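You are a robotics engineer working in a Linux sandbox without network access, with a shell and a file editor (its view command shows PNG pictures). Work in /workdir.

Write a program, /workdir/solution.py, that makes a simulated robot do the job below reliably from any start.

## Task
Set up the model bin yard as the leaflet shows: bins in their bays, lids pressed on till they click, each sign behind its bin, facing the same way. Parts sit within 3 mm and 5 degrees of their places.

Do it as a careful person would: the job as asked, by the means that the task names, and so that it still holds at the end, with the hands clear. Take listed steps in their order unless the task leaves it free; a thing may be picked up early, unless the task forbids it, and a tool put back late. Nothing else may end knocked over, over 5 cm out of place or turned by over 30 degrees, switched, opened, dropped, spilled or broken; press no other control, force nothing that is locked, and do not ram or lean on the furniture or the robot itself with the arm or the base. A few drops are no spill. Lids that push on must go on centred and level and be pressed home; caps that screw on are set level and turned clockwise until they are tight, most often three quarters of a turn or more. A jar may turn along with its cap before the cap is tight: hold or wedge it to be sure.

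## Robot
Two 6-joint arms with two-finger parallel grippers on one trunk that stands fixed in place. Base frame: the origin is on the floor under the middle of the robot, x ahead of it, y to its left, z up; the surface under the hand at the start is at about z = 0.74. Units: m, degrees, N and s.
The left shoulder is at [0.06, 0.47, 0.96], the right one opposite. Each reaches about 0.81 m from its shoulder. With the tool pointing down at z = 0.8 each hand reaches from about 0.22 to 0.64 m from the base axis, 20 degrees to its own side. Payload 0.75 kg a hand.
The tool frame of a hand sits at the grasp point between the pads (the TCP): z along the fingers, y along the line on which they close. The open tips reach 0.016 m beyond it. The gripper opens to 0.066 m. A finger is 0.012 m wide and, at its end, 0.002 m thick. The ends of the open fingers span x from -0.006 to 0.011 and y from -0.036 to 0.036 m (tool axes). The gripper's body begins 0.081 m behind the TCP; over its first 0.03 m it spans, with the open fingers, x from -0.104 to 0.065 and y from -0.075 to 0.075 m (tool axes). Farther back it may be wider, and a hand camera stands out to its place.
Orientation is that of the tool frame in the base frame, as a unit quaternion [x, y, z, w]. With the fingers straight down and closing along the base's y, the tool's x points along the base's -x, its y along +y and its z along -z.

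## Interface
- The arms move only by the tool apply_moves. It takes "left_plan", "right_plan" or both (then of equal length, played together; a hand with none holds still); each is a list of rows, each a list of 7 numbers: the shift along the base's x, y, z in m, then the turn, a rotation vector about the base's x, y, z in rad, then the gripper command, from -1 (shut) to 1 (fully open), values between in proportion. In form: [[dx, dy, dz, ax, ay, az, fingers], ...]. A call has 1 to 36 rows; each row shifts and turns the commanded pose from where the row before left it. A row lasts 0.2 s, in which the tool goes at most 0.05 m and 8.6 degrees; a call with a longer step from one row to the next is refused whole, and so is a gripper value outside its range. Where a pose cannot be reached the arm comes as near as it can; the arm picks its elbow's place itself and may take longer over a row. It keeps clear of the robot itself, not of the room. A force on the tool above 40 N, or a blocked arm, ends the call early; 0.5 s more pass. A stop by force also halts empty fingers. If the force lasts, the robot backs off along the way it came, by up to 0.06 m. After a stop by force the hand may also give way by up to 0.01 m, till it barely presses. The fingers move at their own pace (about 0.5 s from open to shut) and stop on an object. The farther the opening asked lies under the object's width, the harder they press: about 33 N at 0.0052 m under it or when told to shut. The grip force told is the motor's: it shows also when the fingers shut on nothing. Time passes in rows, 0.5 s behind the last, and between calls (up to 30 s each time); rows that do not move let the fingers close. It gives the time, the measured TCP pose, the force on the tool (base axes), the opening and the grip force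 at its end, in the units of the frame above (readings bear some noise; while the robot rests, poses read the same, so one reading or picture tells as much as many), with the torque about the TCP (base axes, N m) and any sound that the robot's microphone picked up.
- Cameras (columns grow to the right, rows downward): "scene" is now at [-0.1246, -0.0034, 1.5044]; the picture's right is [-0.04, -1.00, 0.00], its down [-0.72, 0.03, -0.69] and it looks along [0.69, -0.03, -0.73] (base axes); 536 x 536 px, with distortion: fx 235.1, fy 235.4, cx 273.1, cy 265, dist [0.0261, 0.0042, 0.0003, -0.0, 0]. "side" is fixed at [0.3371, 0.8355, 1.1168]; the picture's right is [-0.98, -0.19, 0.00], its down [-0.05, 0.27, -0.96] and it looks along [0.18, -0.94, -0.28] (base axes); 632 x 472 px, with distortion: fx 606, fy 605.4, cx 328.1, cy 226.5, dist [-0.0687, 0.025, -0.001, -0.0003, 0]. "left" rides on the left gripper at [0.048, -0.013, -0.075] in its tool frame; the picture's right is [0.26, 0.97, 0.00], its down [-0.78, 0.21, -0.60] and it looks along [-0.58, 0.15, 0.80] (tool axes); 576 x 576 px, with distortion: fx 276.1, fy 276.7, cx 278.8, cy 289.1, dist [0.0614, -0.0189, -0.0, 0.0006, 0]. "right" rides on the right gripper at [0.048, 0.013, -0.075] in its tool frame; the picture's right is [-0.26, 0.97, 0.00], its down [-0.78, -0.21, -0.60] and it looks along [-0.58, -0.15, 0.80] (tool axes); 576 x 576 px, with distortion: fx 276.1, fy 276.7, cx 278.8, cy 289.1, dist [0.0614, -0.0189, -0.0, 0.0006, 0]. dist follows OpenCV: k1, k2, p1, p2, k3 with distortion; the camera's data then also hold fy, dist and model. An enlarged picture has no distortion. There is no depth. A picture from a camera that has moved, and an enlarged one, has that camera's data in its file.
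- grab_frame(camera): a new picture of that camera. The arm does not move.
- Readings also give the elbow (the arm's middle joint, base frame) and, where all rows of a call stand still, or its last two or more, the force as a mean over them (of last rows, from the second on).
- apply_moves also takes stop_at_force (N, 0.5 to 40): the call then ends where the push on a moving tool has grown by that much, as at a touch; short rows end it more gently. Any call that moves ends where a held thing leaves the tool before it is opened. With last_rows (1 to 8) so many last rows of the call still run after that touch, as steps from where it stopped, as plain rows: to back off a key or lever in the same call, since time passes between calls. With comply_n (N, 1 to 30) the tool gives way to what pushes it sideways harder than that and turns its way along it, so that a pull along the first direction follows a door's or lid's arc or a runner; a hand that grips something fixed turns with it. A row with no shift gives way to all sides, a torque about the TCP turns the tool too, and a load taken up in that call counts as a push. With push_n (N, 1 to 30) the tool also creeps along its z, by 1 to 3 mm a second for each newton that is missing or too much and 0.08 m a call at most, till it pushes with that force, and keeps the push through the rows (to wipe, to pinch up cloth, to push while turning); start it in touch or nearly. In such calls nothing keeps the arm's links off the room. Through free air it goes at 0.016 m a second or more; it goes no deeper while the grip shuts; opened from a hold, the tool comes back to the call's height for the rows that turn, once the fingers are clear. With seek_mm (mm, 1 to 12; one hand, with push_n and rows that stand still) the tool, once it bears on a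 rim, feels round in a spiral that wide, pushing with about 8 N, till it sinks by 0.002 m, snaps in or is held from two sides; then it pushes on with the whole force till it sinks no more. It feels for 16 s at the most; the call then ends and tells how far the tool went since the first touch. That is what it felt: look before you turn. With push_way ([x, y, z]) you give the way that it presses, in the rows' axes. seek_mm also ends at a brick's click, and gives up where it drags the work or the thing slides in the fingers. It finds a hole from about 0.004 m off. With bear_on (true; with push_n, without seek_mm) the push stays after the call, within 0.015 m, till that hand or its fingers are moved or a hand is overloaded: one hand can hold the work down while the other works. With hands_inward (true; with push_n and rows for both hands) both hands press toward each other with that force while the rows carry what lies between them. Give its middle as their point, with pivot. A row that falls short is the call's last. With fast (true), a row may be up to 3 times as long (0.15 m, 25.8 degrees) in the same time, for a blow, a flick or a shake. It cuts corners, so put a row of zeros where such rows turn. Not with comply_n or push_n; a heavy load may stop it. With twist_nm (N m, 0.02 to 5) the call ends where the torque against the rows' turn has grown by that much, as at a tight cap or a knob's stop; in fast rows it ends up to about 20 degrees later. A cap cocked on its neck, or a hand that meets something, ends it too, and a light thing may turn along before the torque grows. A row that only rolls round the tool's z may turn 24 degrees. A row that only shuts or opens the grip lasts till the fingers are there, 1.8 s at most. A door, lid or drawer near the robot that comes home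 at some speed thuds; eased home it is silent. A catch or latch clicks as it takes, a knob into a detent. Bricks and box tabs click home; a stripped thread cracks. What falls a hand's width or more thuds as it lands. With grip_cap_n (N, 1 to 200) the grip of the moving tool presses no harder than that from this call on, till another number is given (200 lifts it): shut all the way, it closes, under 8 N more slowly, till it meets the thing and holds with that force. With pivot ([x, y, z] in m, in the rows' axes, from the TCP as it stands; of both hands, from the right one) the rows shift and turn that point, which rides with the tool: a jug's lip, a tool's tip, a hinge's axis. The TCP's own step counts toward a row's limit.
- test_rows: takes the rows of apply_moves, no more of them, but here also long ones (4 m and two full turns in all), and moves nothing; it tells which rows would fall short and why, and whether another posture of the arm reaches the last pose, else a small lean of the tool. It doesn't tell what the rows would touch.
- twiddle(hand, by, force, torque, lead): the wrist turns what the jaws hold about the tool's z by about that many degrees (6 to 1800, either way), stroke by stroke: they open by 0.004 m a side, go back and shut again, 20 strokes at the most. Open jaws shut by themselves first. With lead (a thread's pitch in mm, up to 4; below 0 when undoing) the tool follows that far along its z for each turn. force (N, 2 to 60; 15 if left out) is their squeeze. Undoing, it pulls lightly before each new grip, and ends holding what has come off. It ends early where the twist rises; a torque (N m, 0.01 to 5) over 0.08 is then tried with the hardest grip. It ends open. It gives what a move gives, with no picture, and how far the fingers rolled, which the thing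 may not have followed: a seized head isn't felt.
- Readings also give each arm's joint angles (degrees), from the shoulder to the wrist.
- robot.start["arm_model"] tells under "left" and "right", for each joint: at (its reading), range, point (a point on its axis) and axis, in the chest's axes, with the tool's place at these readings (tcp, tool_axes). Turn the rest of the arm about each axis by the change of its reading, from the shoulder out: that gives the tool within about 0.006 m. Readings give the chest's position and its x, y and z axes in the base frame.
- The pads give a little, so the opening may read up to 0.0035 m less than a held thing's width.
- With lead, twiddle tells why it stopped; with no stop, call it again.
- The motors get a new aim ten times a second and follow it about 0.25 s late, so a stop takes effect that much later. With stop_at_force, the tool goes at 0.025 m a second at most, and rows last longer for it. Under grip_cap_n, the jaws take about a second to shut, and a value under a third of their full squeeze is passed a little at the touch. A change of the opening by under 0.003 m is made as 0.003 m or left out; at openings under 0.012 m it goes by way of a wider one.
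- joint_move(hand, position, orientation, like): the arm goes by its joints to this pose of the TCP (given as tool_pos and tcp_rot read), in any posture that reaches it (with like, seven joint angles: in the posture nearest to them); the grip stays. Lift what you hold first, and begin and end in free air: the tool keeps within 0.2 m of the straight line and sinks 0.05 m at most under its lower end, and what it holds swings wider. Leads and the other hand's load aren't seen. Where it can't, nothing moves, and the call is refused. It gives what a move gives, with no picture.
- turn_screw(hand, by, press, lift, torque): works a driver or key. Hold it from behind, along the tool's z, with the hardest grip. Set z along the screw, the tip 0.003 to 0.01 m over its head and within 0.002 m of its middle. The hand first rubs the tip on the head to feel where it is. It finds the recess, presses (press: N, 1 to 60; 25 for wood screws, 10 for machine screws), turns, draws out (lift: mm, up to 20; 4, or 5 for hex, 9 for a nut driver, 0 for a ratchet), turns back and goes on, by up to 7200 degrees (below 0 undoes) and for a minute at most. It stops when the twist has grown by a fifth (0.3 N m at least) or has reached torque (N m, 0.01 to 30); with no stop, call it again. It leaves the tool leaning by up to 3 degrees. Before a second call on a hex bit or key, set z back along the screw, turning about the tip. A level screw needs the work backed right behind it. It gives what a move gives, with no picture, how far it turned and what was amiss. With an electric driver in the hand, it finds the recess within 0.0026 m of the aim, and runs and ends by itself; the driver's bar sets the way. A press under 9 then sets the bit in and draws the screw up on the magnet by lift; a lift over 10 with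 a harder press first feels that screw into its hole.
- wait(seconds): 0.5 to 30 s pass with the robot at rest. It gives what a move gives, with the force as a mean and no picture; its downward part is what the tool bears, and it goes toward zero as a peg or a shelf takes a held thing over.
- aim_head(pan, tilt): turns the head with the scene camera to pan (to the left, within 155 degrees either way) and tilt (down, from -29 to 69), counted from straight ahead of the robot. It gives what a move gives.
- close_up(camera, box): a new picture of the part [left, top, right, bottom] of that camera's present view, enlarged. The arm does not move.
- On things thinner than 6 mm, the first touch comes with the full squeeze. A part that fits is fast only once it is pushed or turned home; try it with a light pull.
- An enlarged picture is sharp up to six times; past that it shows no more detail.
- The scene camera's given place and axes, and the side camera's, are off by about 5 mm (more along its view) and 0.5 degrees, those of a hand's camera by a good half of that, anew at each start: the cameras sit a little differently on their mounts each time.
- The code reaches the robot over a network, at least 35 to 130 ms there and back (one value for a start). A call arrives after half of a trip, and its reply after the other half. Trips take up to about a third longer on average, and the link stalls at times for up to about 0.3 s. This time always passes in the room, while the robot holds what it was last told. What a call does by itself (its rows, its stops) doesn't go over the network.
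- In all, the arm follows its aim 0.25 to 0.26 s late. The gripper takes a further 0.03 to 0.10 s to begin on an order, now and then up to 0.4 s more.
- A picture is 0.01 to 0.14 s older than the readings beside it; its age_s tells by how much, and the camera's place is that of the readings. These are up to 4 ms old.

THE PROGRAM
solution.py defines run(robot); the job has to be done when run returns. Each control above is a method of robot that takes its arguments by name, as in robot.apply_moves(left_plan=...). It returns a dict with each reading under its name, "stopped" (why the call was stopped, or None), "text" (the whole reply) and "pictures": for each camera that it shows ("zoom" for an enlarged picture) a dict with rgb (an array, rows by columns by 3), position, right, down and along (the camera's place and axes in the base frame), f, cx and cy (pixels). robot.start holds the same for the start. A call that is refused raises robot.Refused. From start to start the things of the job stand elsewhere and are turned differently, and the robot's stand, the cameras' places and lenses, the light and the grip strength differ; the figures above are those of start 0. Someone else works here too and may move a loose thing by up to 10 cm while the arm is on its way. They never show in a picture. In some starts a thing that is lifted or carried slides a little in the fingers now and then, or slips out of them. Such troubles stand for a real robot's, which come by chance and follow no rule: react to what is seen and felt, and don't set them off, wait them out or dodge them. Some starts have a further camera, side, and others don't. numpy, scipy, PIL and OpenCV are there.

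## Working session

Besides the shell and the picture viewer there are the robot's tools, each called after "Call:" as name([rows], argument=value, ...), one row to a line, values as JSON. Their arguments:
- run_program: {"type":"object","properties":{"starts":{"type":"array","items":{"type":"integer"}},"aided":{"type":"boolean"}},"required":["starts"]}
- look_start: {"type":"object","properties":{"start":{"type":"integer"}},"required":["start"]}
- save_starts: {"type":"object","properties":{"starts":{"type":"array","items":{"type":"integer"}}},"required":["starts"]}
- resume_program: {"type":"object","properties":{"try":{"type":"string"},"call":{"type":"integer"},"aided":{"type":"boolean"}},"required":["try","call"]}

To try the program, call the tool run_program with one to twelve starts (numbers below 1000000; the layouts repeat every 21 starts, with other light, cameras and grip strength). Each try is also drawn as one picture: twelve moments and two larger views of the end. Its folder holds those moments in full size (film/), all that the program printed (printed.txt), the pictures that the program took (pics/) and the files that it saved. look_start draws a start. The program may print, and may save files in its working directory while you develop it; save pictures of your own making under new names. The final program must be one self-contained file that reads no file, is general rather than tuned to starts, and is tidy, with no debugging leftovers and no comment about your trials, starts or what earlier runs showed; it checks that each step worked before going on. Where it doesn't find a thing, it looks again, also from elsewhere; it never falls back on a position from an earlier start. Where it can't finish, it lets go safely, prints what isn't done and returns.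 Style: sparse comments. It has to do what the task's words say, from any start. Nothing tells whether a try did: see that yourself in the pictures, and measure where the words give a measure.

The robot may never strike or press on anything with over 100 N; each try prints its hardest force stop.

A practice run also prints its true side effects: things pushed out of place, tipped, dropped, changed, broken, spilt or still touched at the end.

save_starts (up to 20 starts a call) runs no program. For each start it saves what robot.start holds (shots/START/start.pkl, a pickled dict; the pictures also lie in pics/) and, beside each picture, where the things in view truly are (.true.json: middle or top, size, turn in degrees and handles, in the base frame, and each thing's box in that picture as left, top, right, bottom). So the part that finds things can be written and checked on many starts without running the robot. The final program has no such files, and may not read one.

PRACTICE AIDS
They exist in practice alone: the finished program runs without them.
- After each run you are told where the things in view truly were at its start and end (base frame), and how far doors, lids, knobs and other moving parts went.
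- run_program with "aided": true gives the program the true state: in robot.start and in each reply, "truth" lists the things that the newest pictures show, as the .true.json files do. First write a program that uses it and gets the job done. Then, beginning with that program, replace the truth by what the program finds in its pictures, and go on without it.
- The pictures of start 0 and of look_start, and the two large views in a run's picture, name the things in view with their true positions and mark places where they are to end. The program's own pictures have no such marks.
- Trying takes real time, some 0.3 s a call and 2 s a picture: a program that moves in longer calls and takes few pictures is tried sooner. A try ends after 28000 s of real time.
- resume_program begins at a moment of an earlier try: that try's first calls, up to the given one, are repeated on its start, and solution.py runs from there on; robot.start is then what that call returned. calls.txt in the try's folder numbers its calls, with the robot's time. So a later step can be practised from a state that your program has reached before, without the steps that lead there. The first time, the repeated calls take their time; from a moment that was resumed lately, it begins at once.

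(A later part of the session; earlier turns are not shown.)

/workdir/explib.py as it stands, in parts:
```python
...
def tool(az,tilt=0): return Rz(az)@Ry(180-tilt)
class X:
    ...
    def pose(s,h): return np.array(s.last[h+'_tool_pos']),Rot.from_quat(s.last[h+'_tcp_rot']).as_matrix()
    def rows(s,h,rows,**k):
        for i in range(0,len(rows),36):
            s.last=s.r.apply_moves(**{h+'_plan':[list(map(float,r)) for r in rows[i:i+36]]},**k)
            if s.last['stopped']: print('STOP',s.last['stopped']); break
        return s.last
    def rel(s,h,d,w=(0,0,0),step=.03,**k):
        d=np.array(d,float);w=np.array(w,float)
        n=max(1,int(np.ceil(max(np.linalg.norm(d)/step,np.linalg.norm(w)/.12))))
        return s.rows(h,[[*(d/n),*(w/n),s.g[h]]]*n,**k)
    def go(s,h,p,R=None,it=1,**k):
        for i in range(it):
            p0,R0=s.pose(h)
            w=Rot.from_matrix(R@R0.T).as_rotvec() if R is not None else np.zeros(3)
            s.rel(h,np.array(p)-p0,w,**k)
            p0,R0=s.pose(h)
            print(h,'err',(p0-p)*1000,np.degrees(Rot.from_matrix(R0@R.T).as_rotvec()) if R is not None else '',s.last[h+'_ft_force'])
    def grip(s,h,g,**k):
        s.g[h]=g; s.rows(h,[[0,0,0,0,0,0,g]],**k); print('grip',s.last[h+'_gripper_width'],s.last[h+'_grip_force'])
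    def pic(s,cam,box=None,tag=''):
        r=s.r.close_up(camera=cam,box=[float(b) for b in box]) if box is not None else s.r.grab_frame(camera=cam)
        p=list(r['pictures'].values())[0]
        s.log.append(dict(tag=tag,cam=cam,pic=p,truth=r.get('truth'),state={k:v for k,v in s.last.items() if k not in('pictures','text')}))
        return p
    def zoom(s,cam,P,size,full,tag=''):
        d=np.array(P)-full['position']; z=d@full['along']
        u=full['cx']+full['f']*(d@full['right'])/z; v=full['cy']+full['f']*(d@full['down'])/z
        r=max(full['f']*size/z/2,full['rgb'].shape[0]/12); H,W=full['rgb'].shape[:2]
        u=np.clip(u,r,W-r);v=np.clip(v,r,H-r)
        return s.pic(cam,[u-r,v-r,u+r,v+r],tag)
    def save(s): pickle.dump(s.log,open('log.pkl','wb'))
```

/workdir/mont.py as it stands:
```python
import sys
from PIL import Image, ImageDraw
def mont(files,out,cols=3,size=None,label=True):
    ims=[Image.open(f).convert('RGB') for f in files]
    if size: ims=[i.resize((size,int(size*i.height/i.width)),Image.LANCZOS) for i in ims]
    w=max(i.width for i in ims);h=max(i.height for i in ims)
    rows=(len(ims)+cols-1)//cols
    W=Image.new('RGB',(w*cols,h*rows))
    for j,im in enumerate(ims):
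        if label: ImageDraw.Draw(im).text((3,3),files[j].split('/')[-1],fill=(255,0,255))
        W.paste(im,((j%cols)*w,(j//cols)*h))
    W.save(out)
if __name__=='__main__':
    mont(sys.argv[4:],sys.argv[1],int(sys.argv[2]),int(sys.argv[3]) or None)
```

View /tmp/m.png

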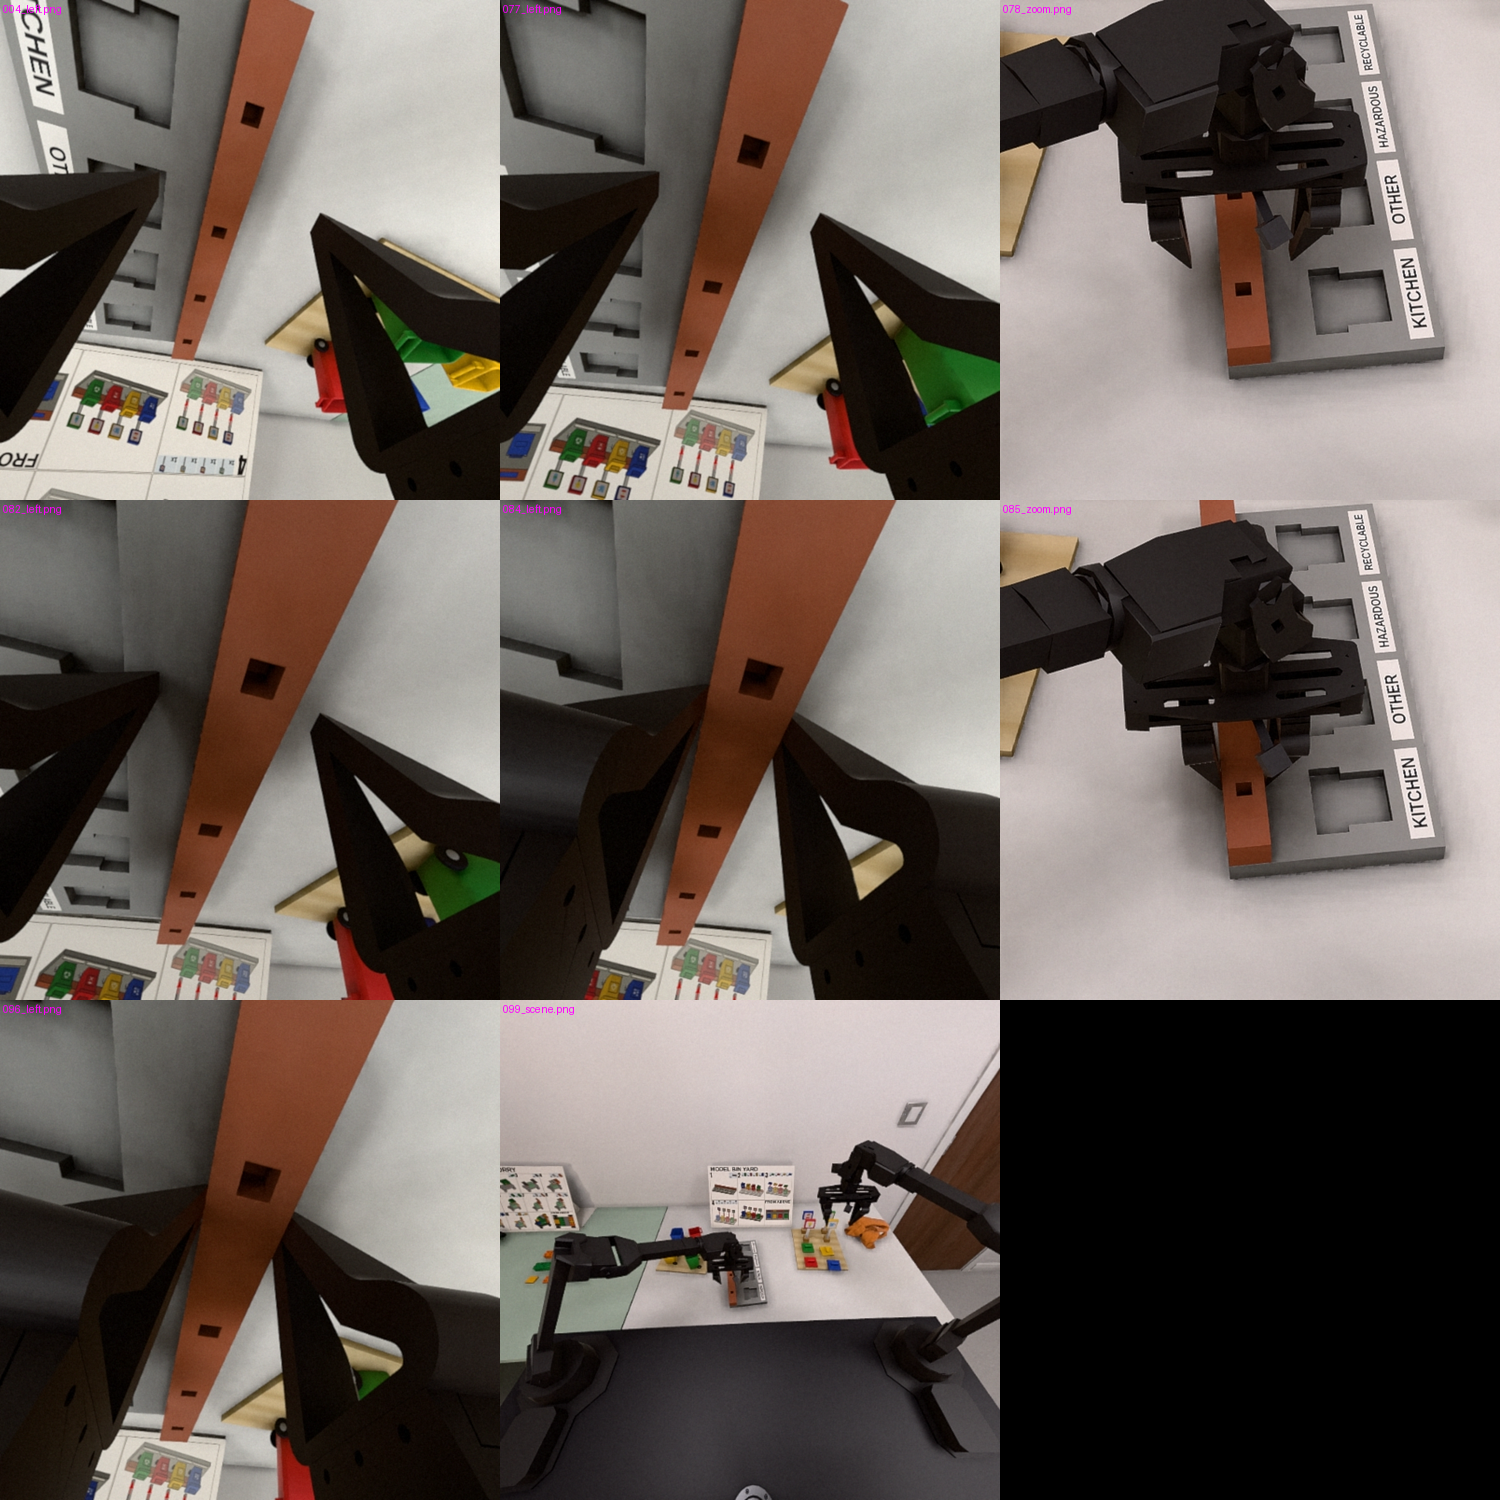

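```bash
cd /workdir; cat > solution.py <<'E'
import sys; sys.path.insert(0,'/workdir')
from explib import *
def run(robot):
    x=X(robot); P=robot.start['pictures']
    h='left'; b=np.array([.542,.297,.786])
    x.zoom('side',b,.11,P['side'],'bin'); x.zoom('side',[.634,.297,.786],.11,P['side'],'bin'); x.zoom('side',[.64,.184,.786],.11,P['side'],'bin');x.zoom('side',[.525,.204,.786],.11,P['side'],'bin')
    x.zoom('side',[.56,-.0,.76],.2,P['side'],'base')
    x.zoom('side',[.65,-.4,.81],.15,P['side'],'sign')
    for az,off in((0,[-.06,0]),(-45,[-.04,.04]),(-86,[0,.06]),(45,[-.04,-.04])):
        x.go(h,[b[0]+off[0],b[1]+off[1],.88],tool(az),it=2)
        f=x.pic(h,tag='bin'); x.zoom(h,b,.12,f,'bin')
    x.go(h,[b[0],b[1]+.003,.88],tool(-86),it=2)
    x.go(h,[b[0],b[1]+.003,.85],tool(-86),it=2)
    x.pic(h,tag='pre')
    x.go(h,[b[0],b[1]+.003,.815],tool(-86),it=2)
    x.pic(h,tag='pre')
    x.grip(h,-1,grip_cap_n=20)
    x.pic(h,tag='held')
    x.go(h,[b[0],b[1],.92],tool(-86),it=1)
    x.go(h,[.38,.35,.95],tool(-86),it=1)
    x.pic(h,tag='held');
    x.go(h,[.42,.35,1.0],tool(0),it=1)
    x.zoom('side',[.42,.35,.98],.14,P['side'],'heldbin')
    x.go(h,[.42,.35,1.0],tool(80,0),it=1)
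    x.zoom('side',[.42,.35,.98],.14,P['side'],'heldbin')
    x.go(h,[.42,.40,1.0],tool(80,70),it=1)
    x.zoom('side',[.42,.42,.98],.14,P['side'],'heldbin')
    x.go(h,[.42,.35,.95],tool(0),it=1)
    x.go(h,[.47,.05,.88],tool(-30,20),it=1)
    x.pic(h,tag='held base')
    x.go(h,[.36,.25,.88],tool(0),it=1)
    x.go(h,[.36,.25,.81],tool(0),it=2)
    x.grip(h,1); x.rel(h,[0,0,.12])
    x.go(h,[.3,.5,1.0],tool(0),it=1)
    h='right'; b=np.array([.486,-.352,.76])
    for az,off in((0,[-.03,0]),(45,[-.02,-.02]),(90,[0,-.03])):
        x.go(h,[b[0]+off[0],b[1]+off[1],.82],tool(az),it=2)
        f=x.pic(h,tag='lid'); x.zoom(h,b,.09,f,'lid')
    x.go(h,[b[0],b[1],.80],tool(90),it=2)
    x.go(h,[b[0],b[1],.779],tool(90),it=2)
    x.pic(h,tag='prelid')
    x.grip(h,-1,grip_cap_n=30)
    x.pic(h,tag='heldlid')
    x.rel(h,[0,0,.1])
    x.pic(h,tag='heldlid')
    x.go(h,[.35,-.0,1.0],tool(90,0),it=1)
    x.zoom('side',[.35,0,1.0],.1,P['side'],'heldlid')
    x.go(h,[.35,.1,1.0],tool(80,70),it=1)
    x.zoom('side',[.35,.1,1.0],.1,P['side'],'heldlid')
    x.go(h,[.35,-.2,.9],tool(0,0),it=1)
    x.go(h,[.35,-.2,.775],tool(0,0),it=2)
    x.grip(h,1); x.rel(h,[0,0,.15])
    b=np.array([.63,-.452,.815])
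    x.go(h,[.53,-.452,.88],tool(0,15),it=2)
    f=x.pic(h,tag='sign'); x.zoom(h,b,.15,f,'sign')
    x.go(h,[.61,-.452,.92],tool(0,15),it=2)
    x.pic(h,tag='sign')
    x.go(h,[.63,-.452,.86],tool(0,15),it=2)
    x.pic(h,tag='sign')
    x.grip(h,-1,grip_cap_n=30)
    x.pic(h,tag='heldsign')
    x.rel(h,[0,0,.06],step=.01)
    f=x.pic(h,tag='heldsign'); x.zoom(h,[.63,-.452,.79],.07,f,'heldsign')
    x.go(h,[.4,-.3,1.0],tool(0,15),it=1)
    x.go(h,[.35,-.0,1.0],tool(0,15),it=1)
    x.zoom('side',[.35,0,.96],.15,P['side'],'heldsign')
    x.go(h,[.35,-.0,1.0],tool(90,15),it=1)
    x.zoom('side',[.35,0,.96],.15,P['side'],'heldsign')
    x.go(h,[.5,-.2,.93],tool(0,0),it=1)
    f=x.pic(h,tag='base'); 
    x.go(h,[.52,-.2,.88],tool(30,0),it=1)
    f=x.pic(h,tag='base'); 
    x.save()
E
```

```text
(no output)
```

Call:
run_program(starts=[1], aided=true)

```text
start 1: the program ran to its end; ended at 115 s after 104 calls; force stops 0; side effects: yard sign yellow is still touched; picture: runs/006_start1/film.png
truly, at the start (base frame, m): bin yard base middle [0.558, -0.085, 0.76], turned -87.0 degrees; blue model bin middle [0.634, 0.297, 0.786], turned 83.0 degrees; apple core sign middle [0.69, -0.352, 0.815], turned -90.0 degrees; yellow model bin middle [0.542, 0.297, 0.786], turned -176.0 degrees; cracked cup sign middle [0.63, -0.452, 0.815], turned -90.0 degrees; red model bin middle [0.64, 0.184, 0.786], turned -1.0 degrees; light bulb sign middle [0.63, -0.352, 0.815], turned -90.0 degrees; green model bin middle [0.525, 0.204, 0.786], turned 110.0 degrees; bottle sign middle [0.69, -0.452, 0.815], turned -90.0 degrees; blue bin lid middle [0.469, -0.452, 0.76], turned -120.0 degrees; yellow bin lid middle [0.573, -0.452, 0.76], turned -90.0 degrees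; red bin lid middle [0.486, -0.352, 0.76], turned -90.0 degrees; green bin lid middle [0.56, -0.371, 0.76], turned -17.0 degrees; green two-by-four brick middle [0.451, 0.65, 0.752], turned 91.0 degrees; blue two-by-two brick middle [0.511, 0.633, 0.752], turned -92.0 degrees; lid and sign board middle [0.585, -0.402, 0.755], turned -90.0 degrees
truly, at the end (base frame, m): bin yard base middle [0.558, -0.085, 0.76], turned -87.0 degrees; blue model bin middle [0.634, 0.297, 0.786], turned 83.0 degrees; apple core sign middle [0.69, -0.352, 0.815], turned -90.0 degrees; yellow model bin middle [0.365, 0.258, 0.778], turned -90.0 degrees; cracked cup sign middle [0.508, -0.205, 0.838], turned -60.0 degrees; red model bin middle [0.64, 0.184, 0.786], turned -1.0 degrees; light bulb sign middle [0.629, -0.352, 0.815], turned -90.0 degrees; green model bin middle [0.525, 0.204, 0.786], turned 110.0 degrees; bottle sign middle [0.689, -0.452, 0.815], turned -90.0 degrees; blue bin lid middle [0.468, -0.452, 0.76], turned -120.0 degrees; yellow bin lid middle [0.573, -0.452, 0.76], turned -90.0 degrees; red bin lid middle [0.349, -0.2, 0.752], turned 179.0 degrees; green bin lid middle [0.559, -0.371, 0.76], turned -17.0 degrees; lid and sign board middle [0.585, -0.402, 0.755], turned -90.0 degrees; bin yard leaflet middle [0.838, -0.139, 0.873], turned -88.0 degrees; green two-by-four brick middle [0.451, 0.65, 0.752], turned 91.0 degrees
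4.8 -0.9  1.3] [ 1.7187  0.5729 -0.1146] [-7.3, 2.9, -4.6]
left err [-0.1  0.9 -0.4] [ 1.274   0.6204 -0.1395] [-2.9, 1.5, 0.2]
left err [ 3.2 -0.6  2.1] [-0.8563 -0.2367 -1.0163] [0.8, 0.9, 1.0]
left err [-2.9  1.4 -2.9] [0.3438 0.1146 0.573 ] [-7.2, 1.7, -2.4]
left err [-1.1  2.4 -4.1] [ 0.1702  1.0099 -0.1354] [-6.5, 9.3, -1.6]
left err [ 3.5 -4.5 -0.7] [ 0.6875 -0.5729 -0.4584] [7.1, -4.6, -3.1]
left err [ 0.2  0.5 10.1] [-0.3438 -1.0313  0.1146] [1.3, -1.9, 3.5]
left err [-2.5  3.2 -2.7] [0.3438 0.573  0.    ] [-6.3, 3.6, 1.8]
grip 0.0661 0.0
left err [ 2.8 -4.1  7.1] [-1.2605 -0.1146 -0.1146] [0.3, 0.0, -4.5]
right err [-4.1 -0.9  1. ] [-0.3438  0.     -0.1146] [-2.9, -1.1, 2.3]
right err [-1.7  0.3 -1.4] [-0.2292 -0.1146  0.3438] [-6.2, -2.0, 1.8]
right err [2.3 0.2 1. ] [ 0.4598  0.6866 -0.3332] [-6.5, -2.1, 0.3]
right err [ 2.4  0.3 -1.2] [0.5292 0.2192 0.0282] [3.7, 0.8, 1.2]
right err [-3.1  0.3  0.7] [0.6479 0.162  0.4049] [-7.0, -1.1, 2.2]
right err [ 1.  -0.6  0.1] [ 0.1621 -0.     -0.1621] [-6.7, -1.0, 1.6]
right err [-0.7 -1.5  0. ] [-0.2431  0.2431 -0.1621] [-6.4, -1.6, 2.1]
right err [ 0.5 -0.2  0.2] [-0.2431  0.081  -0.3242] [-6.9, -3.0, 1.8]
right err [3.6 1.4 3.7] [ 0.3242 -1.1345  0.    ] [1.3, -0.4, 2.8]
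right err [-1.8  0.  -1.9] [-0.081   0.5673  0.    ] [-4.0, -1.8, 2.2]
grip 0.011 29.9
right err [ 8.8 -3.1  8. ] [-0.5672 -1.8638 -0.1621] [-2.8, -3.5, -0.3]
right err [0.8 1.  3.5] [-0.2198 -0.4259 -0.1184] [-0.1, 0.4, 2.7]
right err [-4.  -1.8 -0.4] [-0.9167 -0.6875 -0.    ] [-4.5, -4.4, -0.5]
right err [ 0.1 -0.3  5.8] [ 0.3438  0.     -0.2292] [1.3, 0.8, 3.9]
right err [-0.4 -1.1  0.5] [ 0.     -0.1146 -0.4584] [-2.2, -2.5, 7.4]
grip 0.0657 0.1
right err [-0.7  2.5  6.1] [ 1.1215 -0.0605  0.2633] [-7.0, -0.3, 1.7]
right err [1.6 0.2 1.5] [ 0.5381 -0.4013  0.302 ] [-5.6, 0.1, 1.0]
right err [ 1.   0.7 -2.8] [-0.2123 -0.0605 -0.1436] [-10.6, -1.2, -0.2]
right err [ 1.   0.6 -2.4] [-0.3258  0.1816 -0.1584] [-7.6, -0.6, -0.6]
right err [-2.4 -1.5  2.8] [-0.1734  0.0681  0.4393] [-9.6, -0.1, 0.3]
right err [-0.2 -1.1  0.5] [-0.1286  0.0532  0.0987] [-9.9, 0.4, 1.8]
grip 0.0448 29.5
right err [ 5.3  3.9 18.9] [-0.3408 -1.325  -0.0449] [6.6, 4.2, 0.4]
right err [-1.7 -3.7  1.1] [-0.6127 -0.6284  0.266 ] [-5.4, -11.1, -3.5]
right err [-0.6  0.5 -1.9] [-0.5287  1.6712 -0.2706] [-7.2, -9.8, -2.5]
right err [-1.6 -1.1  0.8] [-0.9167 -0.4584  0.2292] [-9.2, -6.0, -1.9]
right err [-1.2  0.3 -0.3] [ 0.0434  0.7236 -0.5654] [-7.0, -4.8, -0.2]
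```

```bash
cd /workdir; d=$(ls -d runs/* | tail -1); grep -E "STOP|grip" $d/printed.txt; ls $d/pics/*.png | wc -l; python3 mont.py /tmp/m.png 4 450 $(ls $d/pics/*.png | tail -n +5 | head -16);  python3 mont.py /tmp/m2.png 4 450 $(ls $d/pics/*.png | tail -n +21 | head -16); python3 mont.py /tmp/m3.png 4 450 $(ls $d/pics/*.png | tail -n +37 | head -16)
```

```text
grip 0.0471 17.6
grip 0.0661 0.0
grip 0.011 29.9
grip 0.0657 0.1
grip 0.0448 29.5
48
```

View /tmp/m.png

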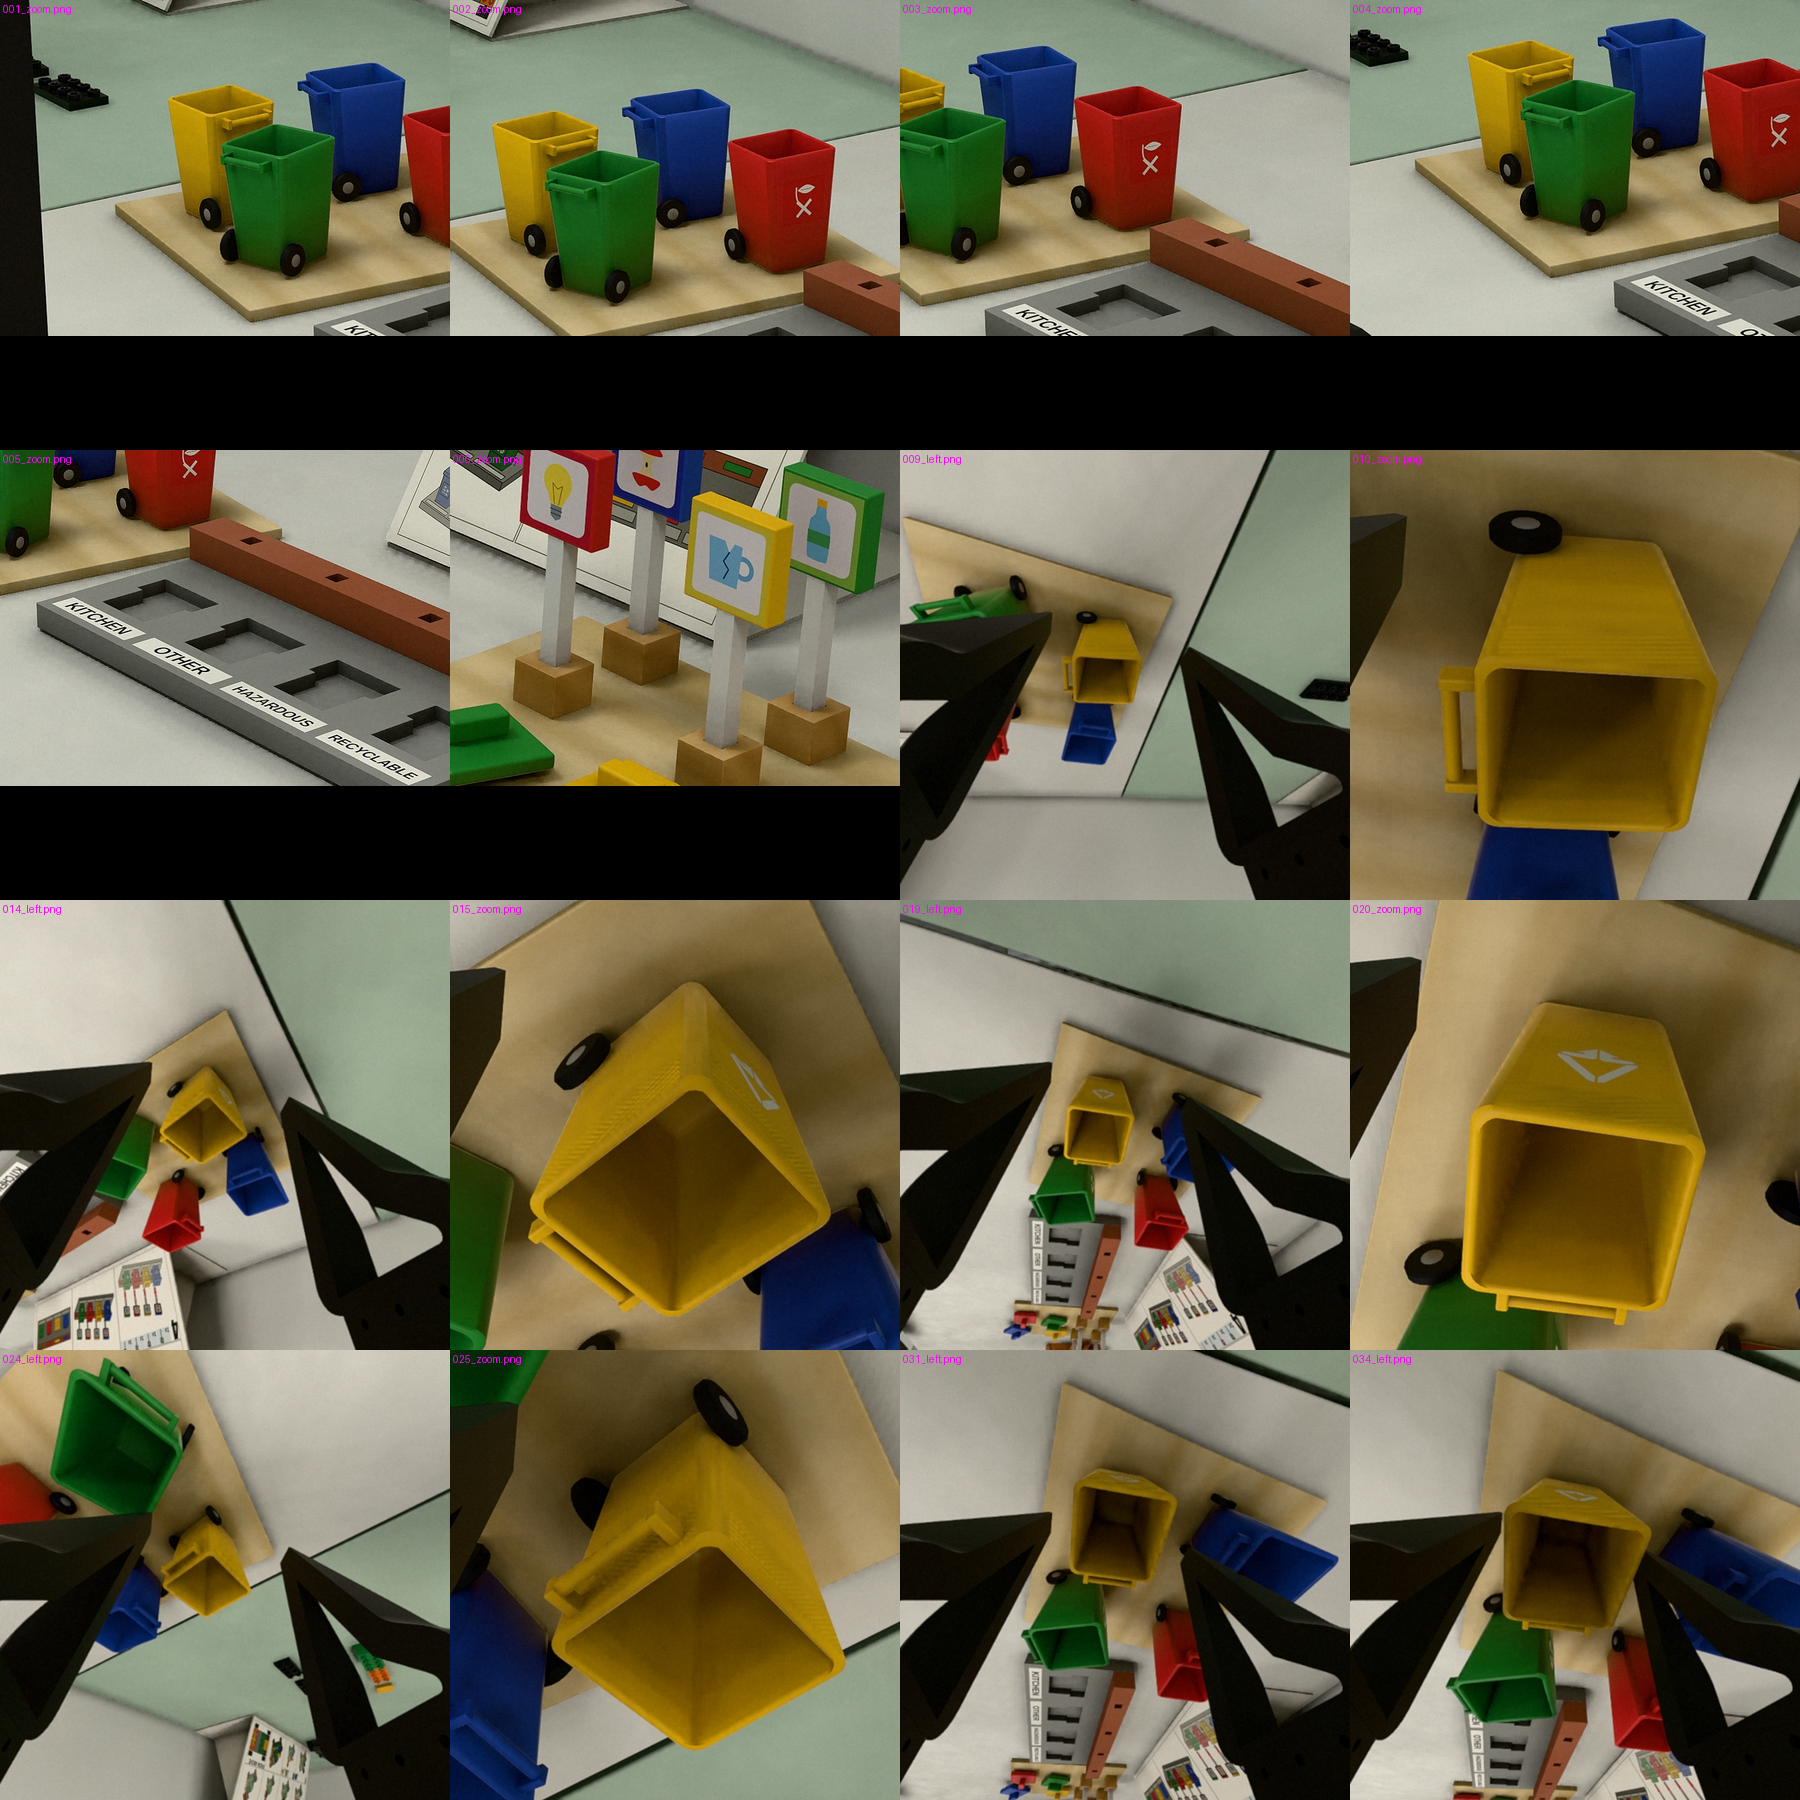

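View /tmp/m2.png

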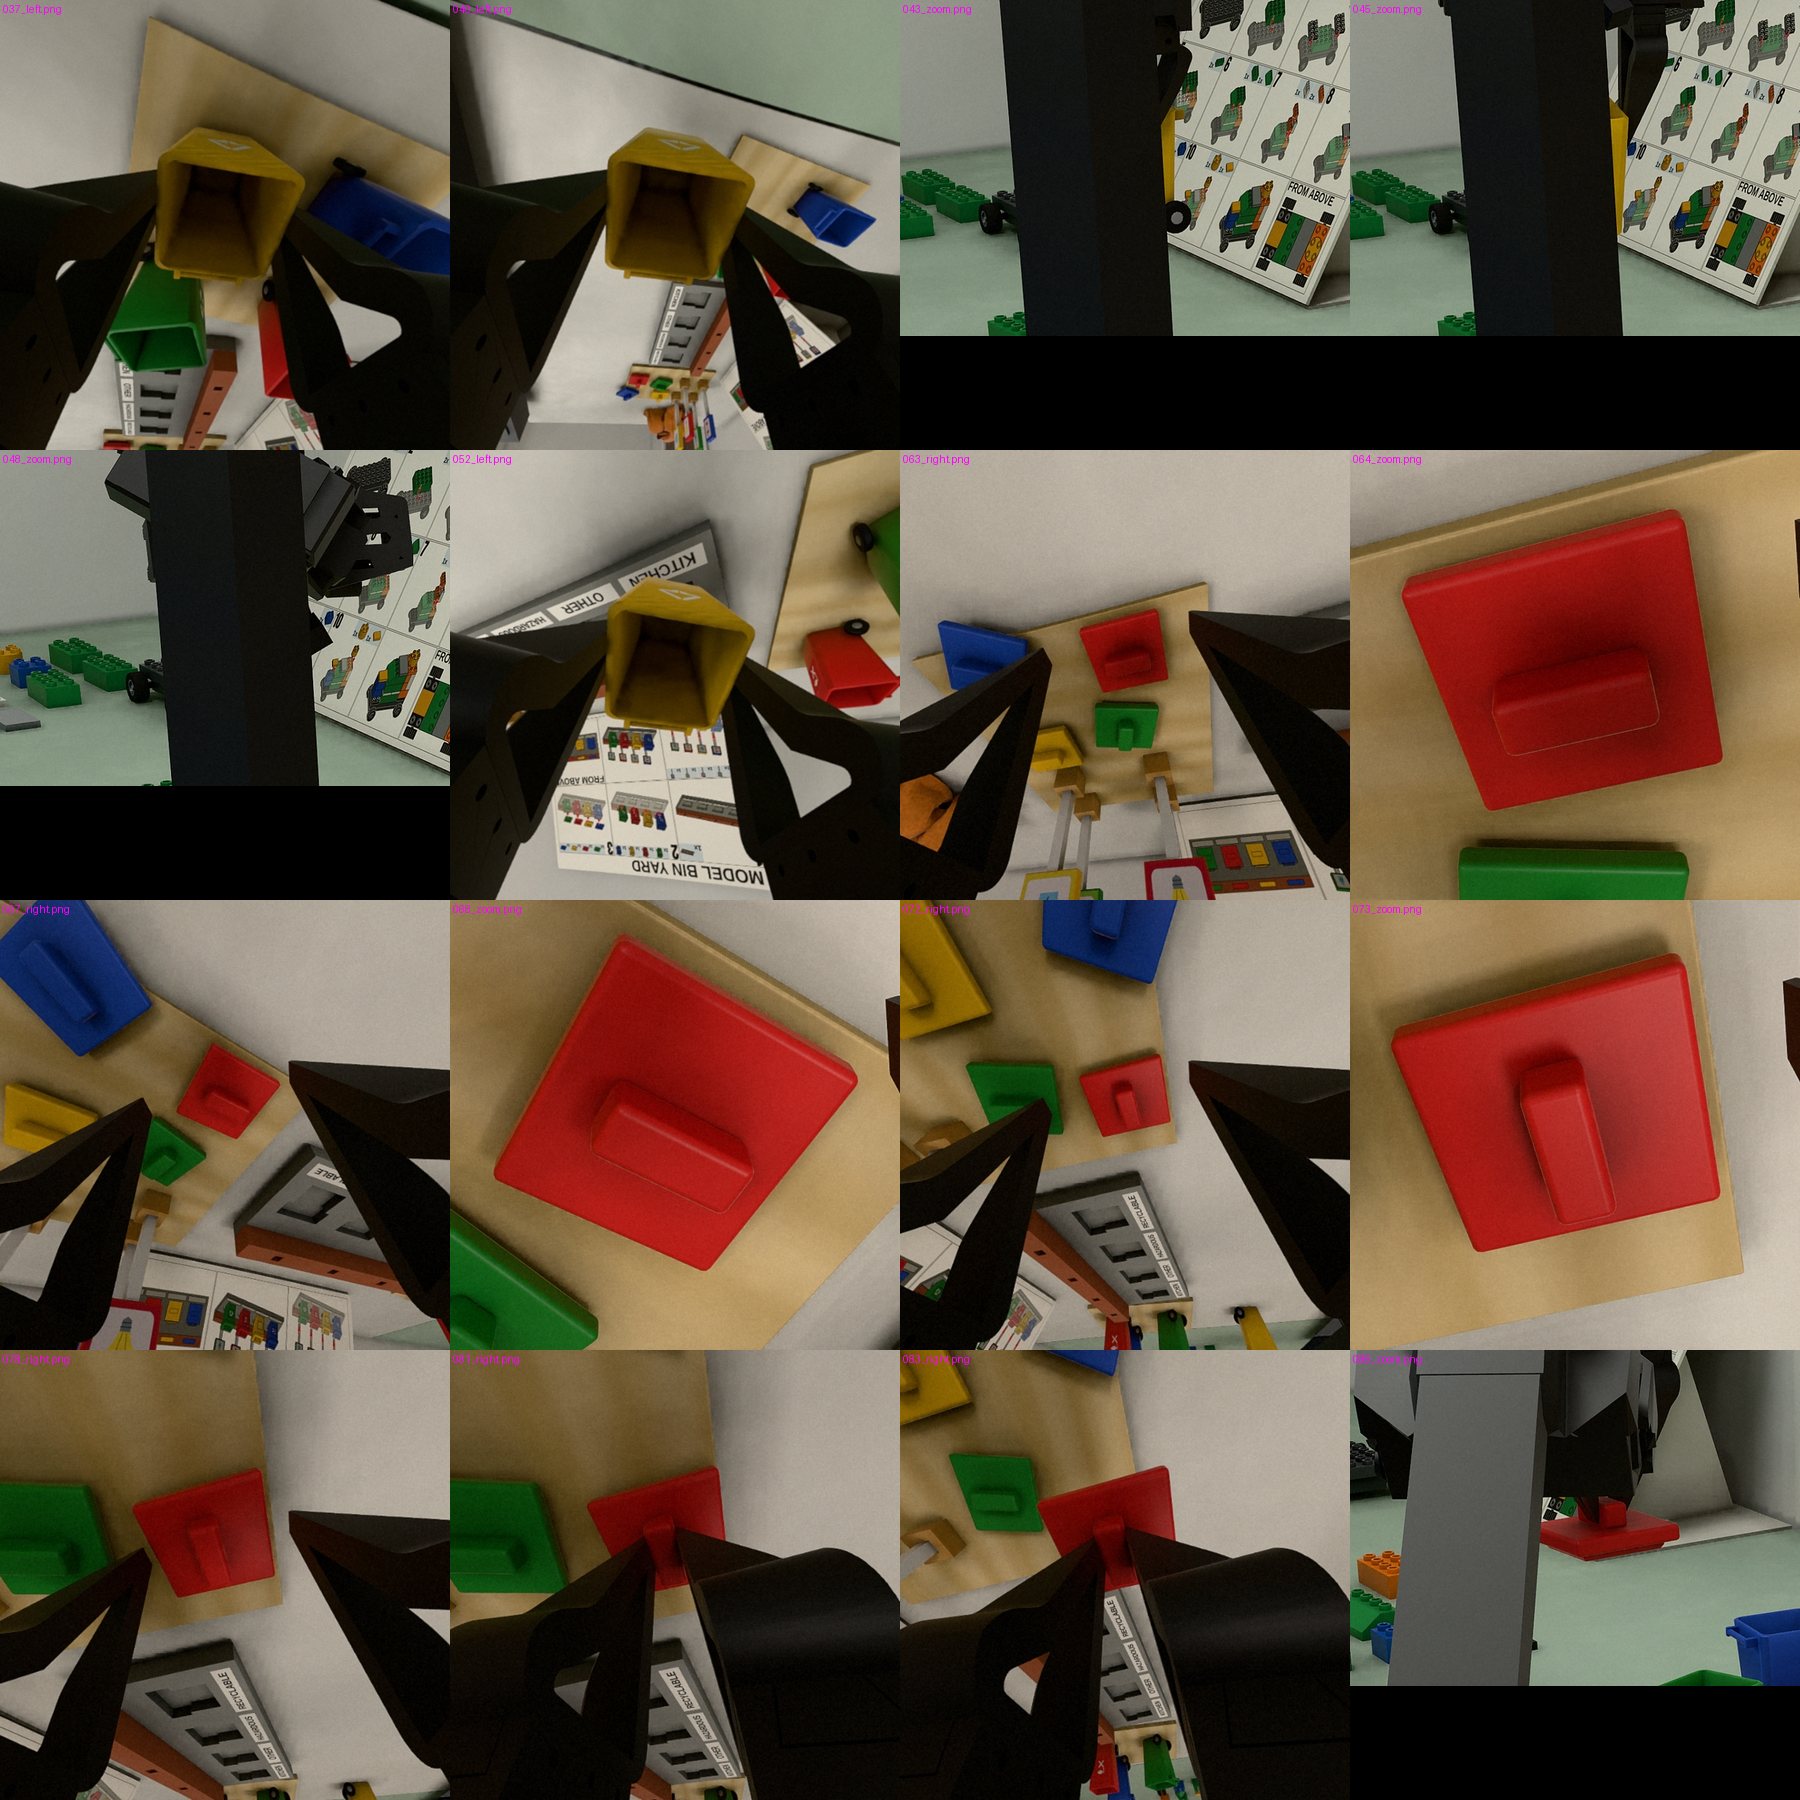

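View /tmp/m3.png

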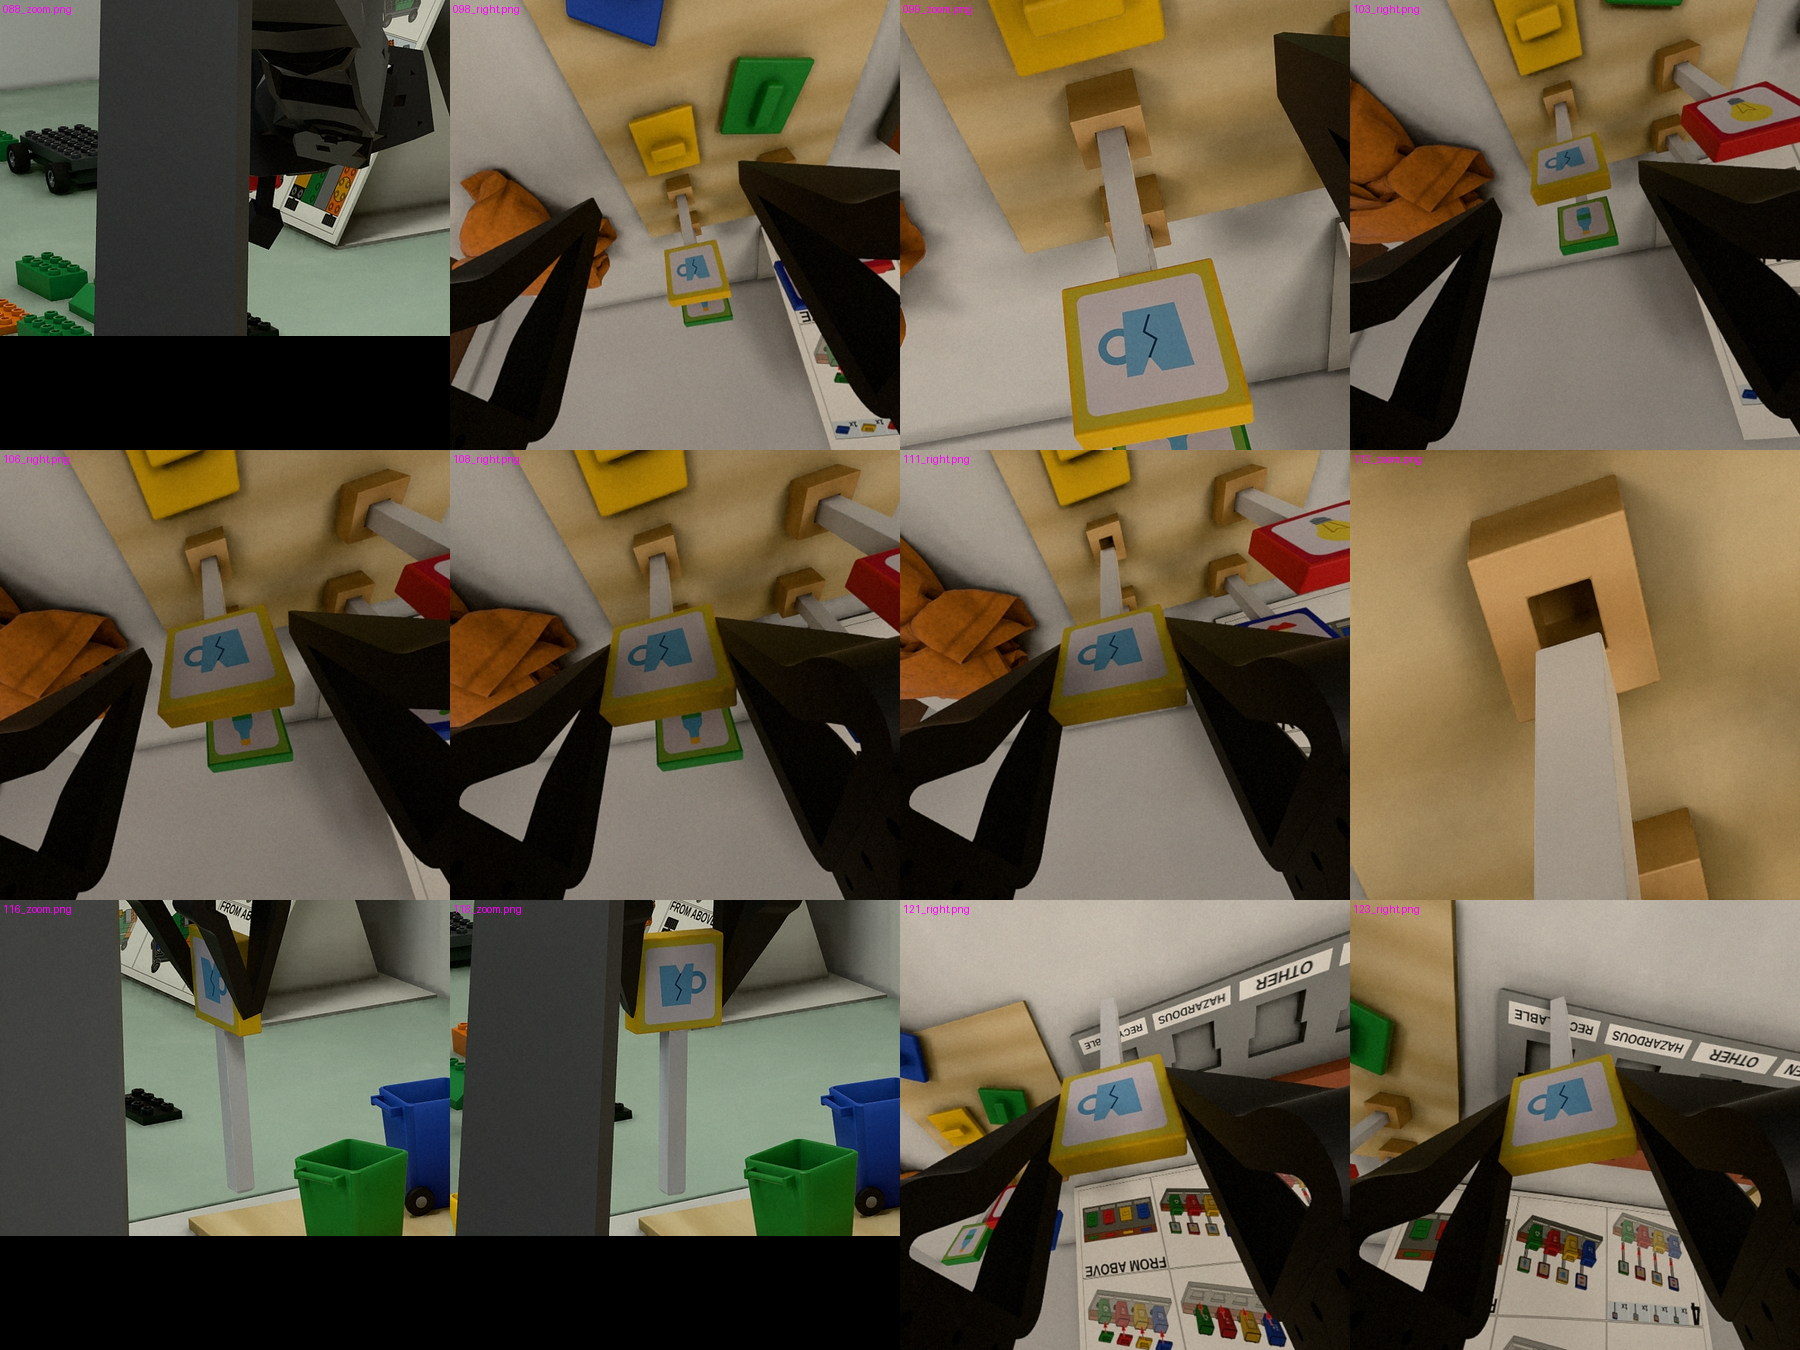

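```bash
cd /workdir; cat > kin.py <<'E'
import numpy as np
from scipy.spatial.transform import Rotation as Rot
SH={'left':np.array([.06,.47,.9601]),'right':np.array([.06,-.47,.9601])}
def rz(a): c,s=np.cos(a),np.sin(a); return np.array([[c,-s,0],[s,c,0],[0,0,1.]])
def ry(a): c,s=np.cos(a),np.sin(a); return np.array([[c,0,s],[0,1.,0],[-s,0,c]])
def joints(st,h):
    j=np.radians(np.array(st[h+'_joint angles'])[[0,1,3,4,5,6]])
    return j*([-1,1,1,-1,1,-1] if h=='left' else 1)
def fk(h,q,L=.1997):
    R=rz(q[0])@ry(q[1]); e=SH[h]+R@[.06,0,.3]; R=R@ry(q[2]); w=e+R[:,2]*.3
    R=R@rz(q[3])@ry(q[4])@rz(q[5]); return w+R[:,2]*L,R,e
def jac(h,q):
    p,R,e=fk(h,q); J=np.zeros((6,6))
    for i in range(6):
        d=q.copy(); d[i]+=1e-6; p1,R1,_=fk(h,d)
        J[:3,i]=(p1-p)/1e-6; J[3:,i]=Rot.from_matrix(R1@R.T).as_rotvec()/1e-6
    return J
def ik(h,p,R,q):
    q=q.copy()
    for i in range(20):
        p0,R0,_=fk(h,q); e=np.r_[p-p0,Rot.from_matrix(R@R0.T).as_rotvec()]
        if np.abs(e).max()<1e-7: break
        d=np.linalg.solve(jac(h,q),e); q+=d*min(1,.3/np.abs(d).max())
    return q
def fine(st,h):
    q0=joints(st,h); q=q0.copy(); P=np.array(st[h+'_tool_pos']); Q=Rot.from_quat(st[h+'_tcp_rot']).as_matrix(); E=np.array(st[h+'_elbow'])
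    def res(q):
        p,R,e=fk(h,q); return np.r_[(p-P)/1e-4,(e-E)/1e-4,Rot.from_matrix(R@Q.T).as_rotvec()/.002,(q-q0)/.00175]
    r=res(q); J=np.array([(res(q+np.eye(6)[i]*1e-6)-r)/1e-6 for i in range(6)]).T
    q=q-np.linalg.lstsq(J,r,rcond=None)[0]
    return q,res(q)
E
cat > solution.py <<'E'
import sys; sys.path.insert(0,'/workdir')
from explib import *
import kin
def run(robot):
    x=X(robot); rng=np.random.default_rng(0); L=[]
    for h,P in (('right',[.36,-.2,.88]),('left',[.34,.12,.88])):
        st=robot.start; L.append((h,None,{k:v for k,v in st.items() if k not in('pictures','text')}))
        def send(rows):
            x.rows(h,rows); L.append((h,np.array(rows),{k:v for k,v in x.last.items() if k not in('pictures','text','truth')}))
        p0,R0=x.pose(h); d=np.array(P)-p0; w=Rot.from_matrix(tool(0)@R0.T).as_rotvec()
        send([[*(d/20),*(w/20),1]]*20)
        for i in range(3): send([[0]*6+[1]])
        q=kin.joints(x.last,h); J=kin.jac(h,q)
        for j in range(6):
            for s in [1]*6+[-1]*10+[1]*4:
                dq=np.zeros(6); dq[j]=np.radians(.15 if j<3 else .3)*s
                send([[*(J@dq),1]])
        off=np.zeros(6)
        for i in range(60):
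            t=rng.normal(size=6)*np.radians([.5,.5,.5,1,1,1]); n=rng.choice([1,1,2,4])
            send([[*(J@(t-off)/n),1]]*n); off=t
            if i%10==0: send([[0]*6+[1]]*2)
        x.rel(h,[-.05,.15 if h=='left' else -.15,.1])
    pickle.dump(L,open('fr.pkl','wb'))
E
```

```text
(no output)
```

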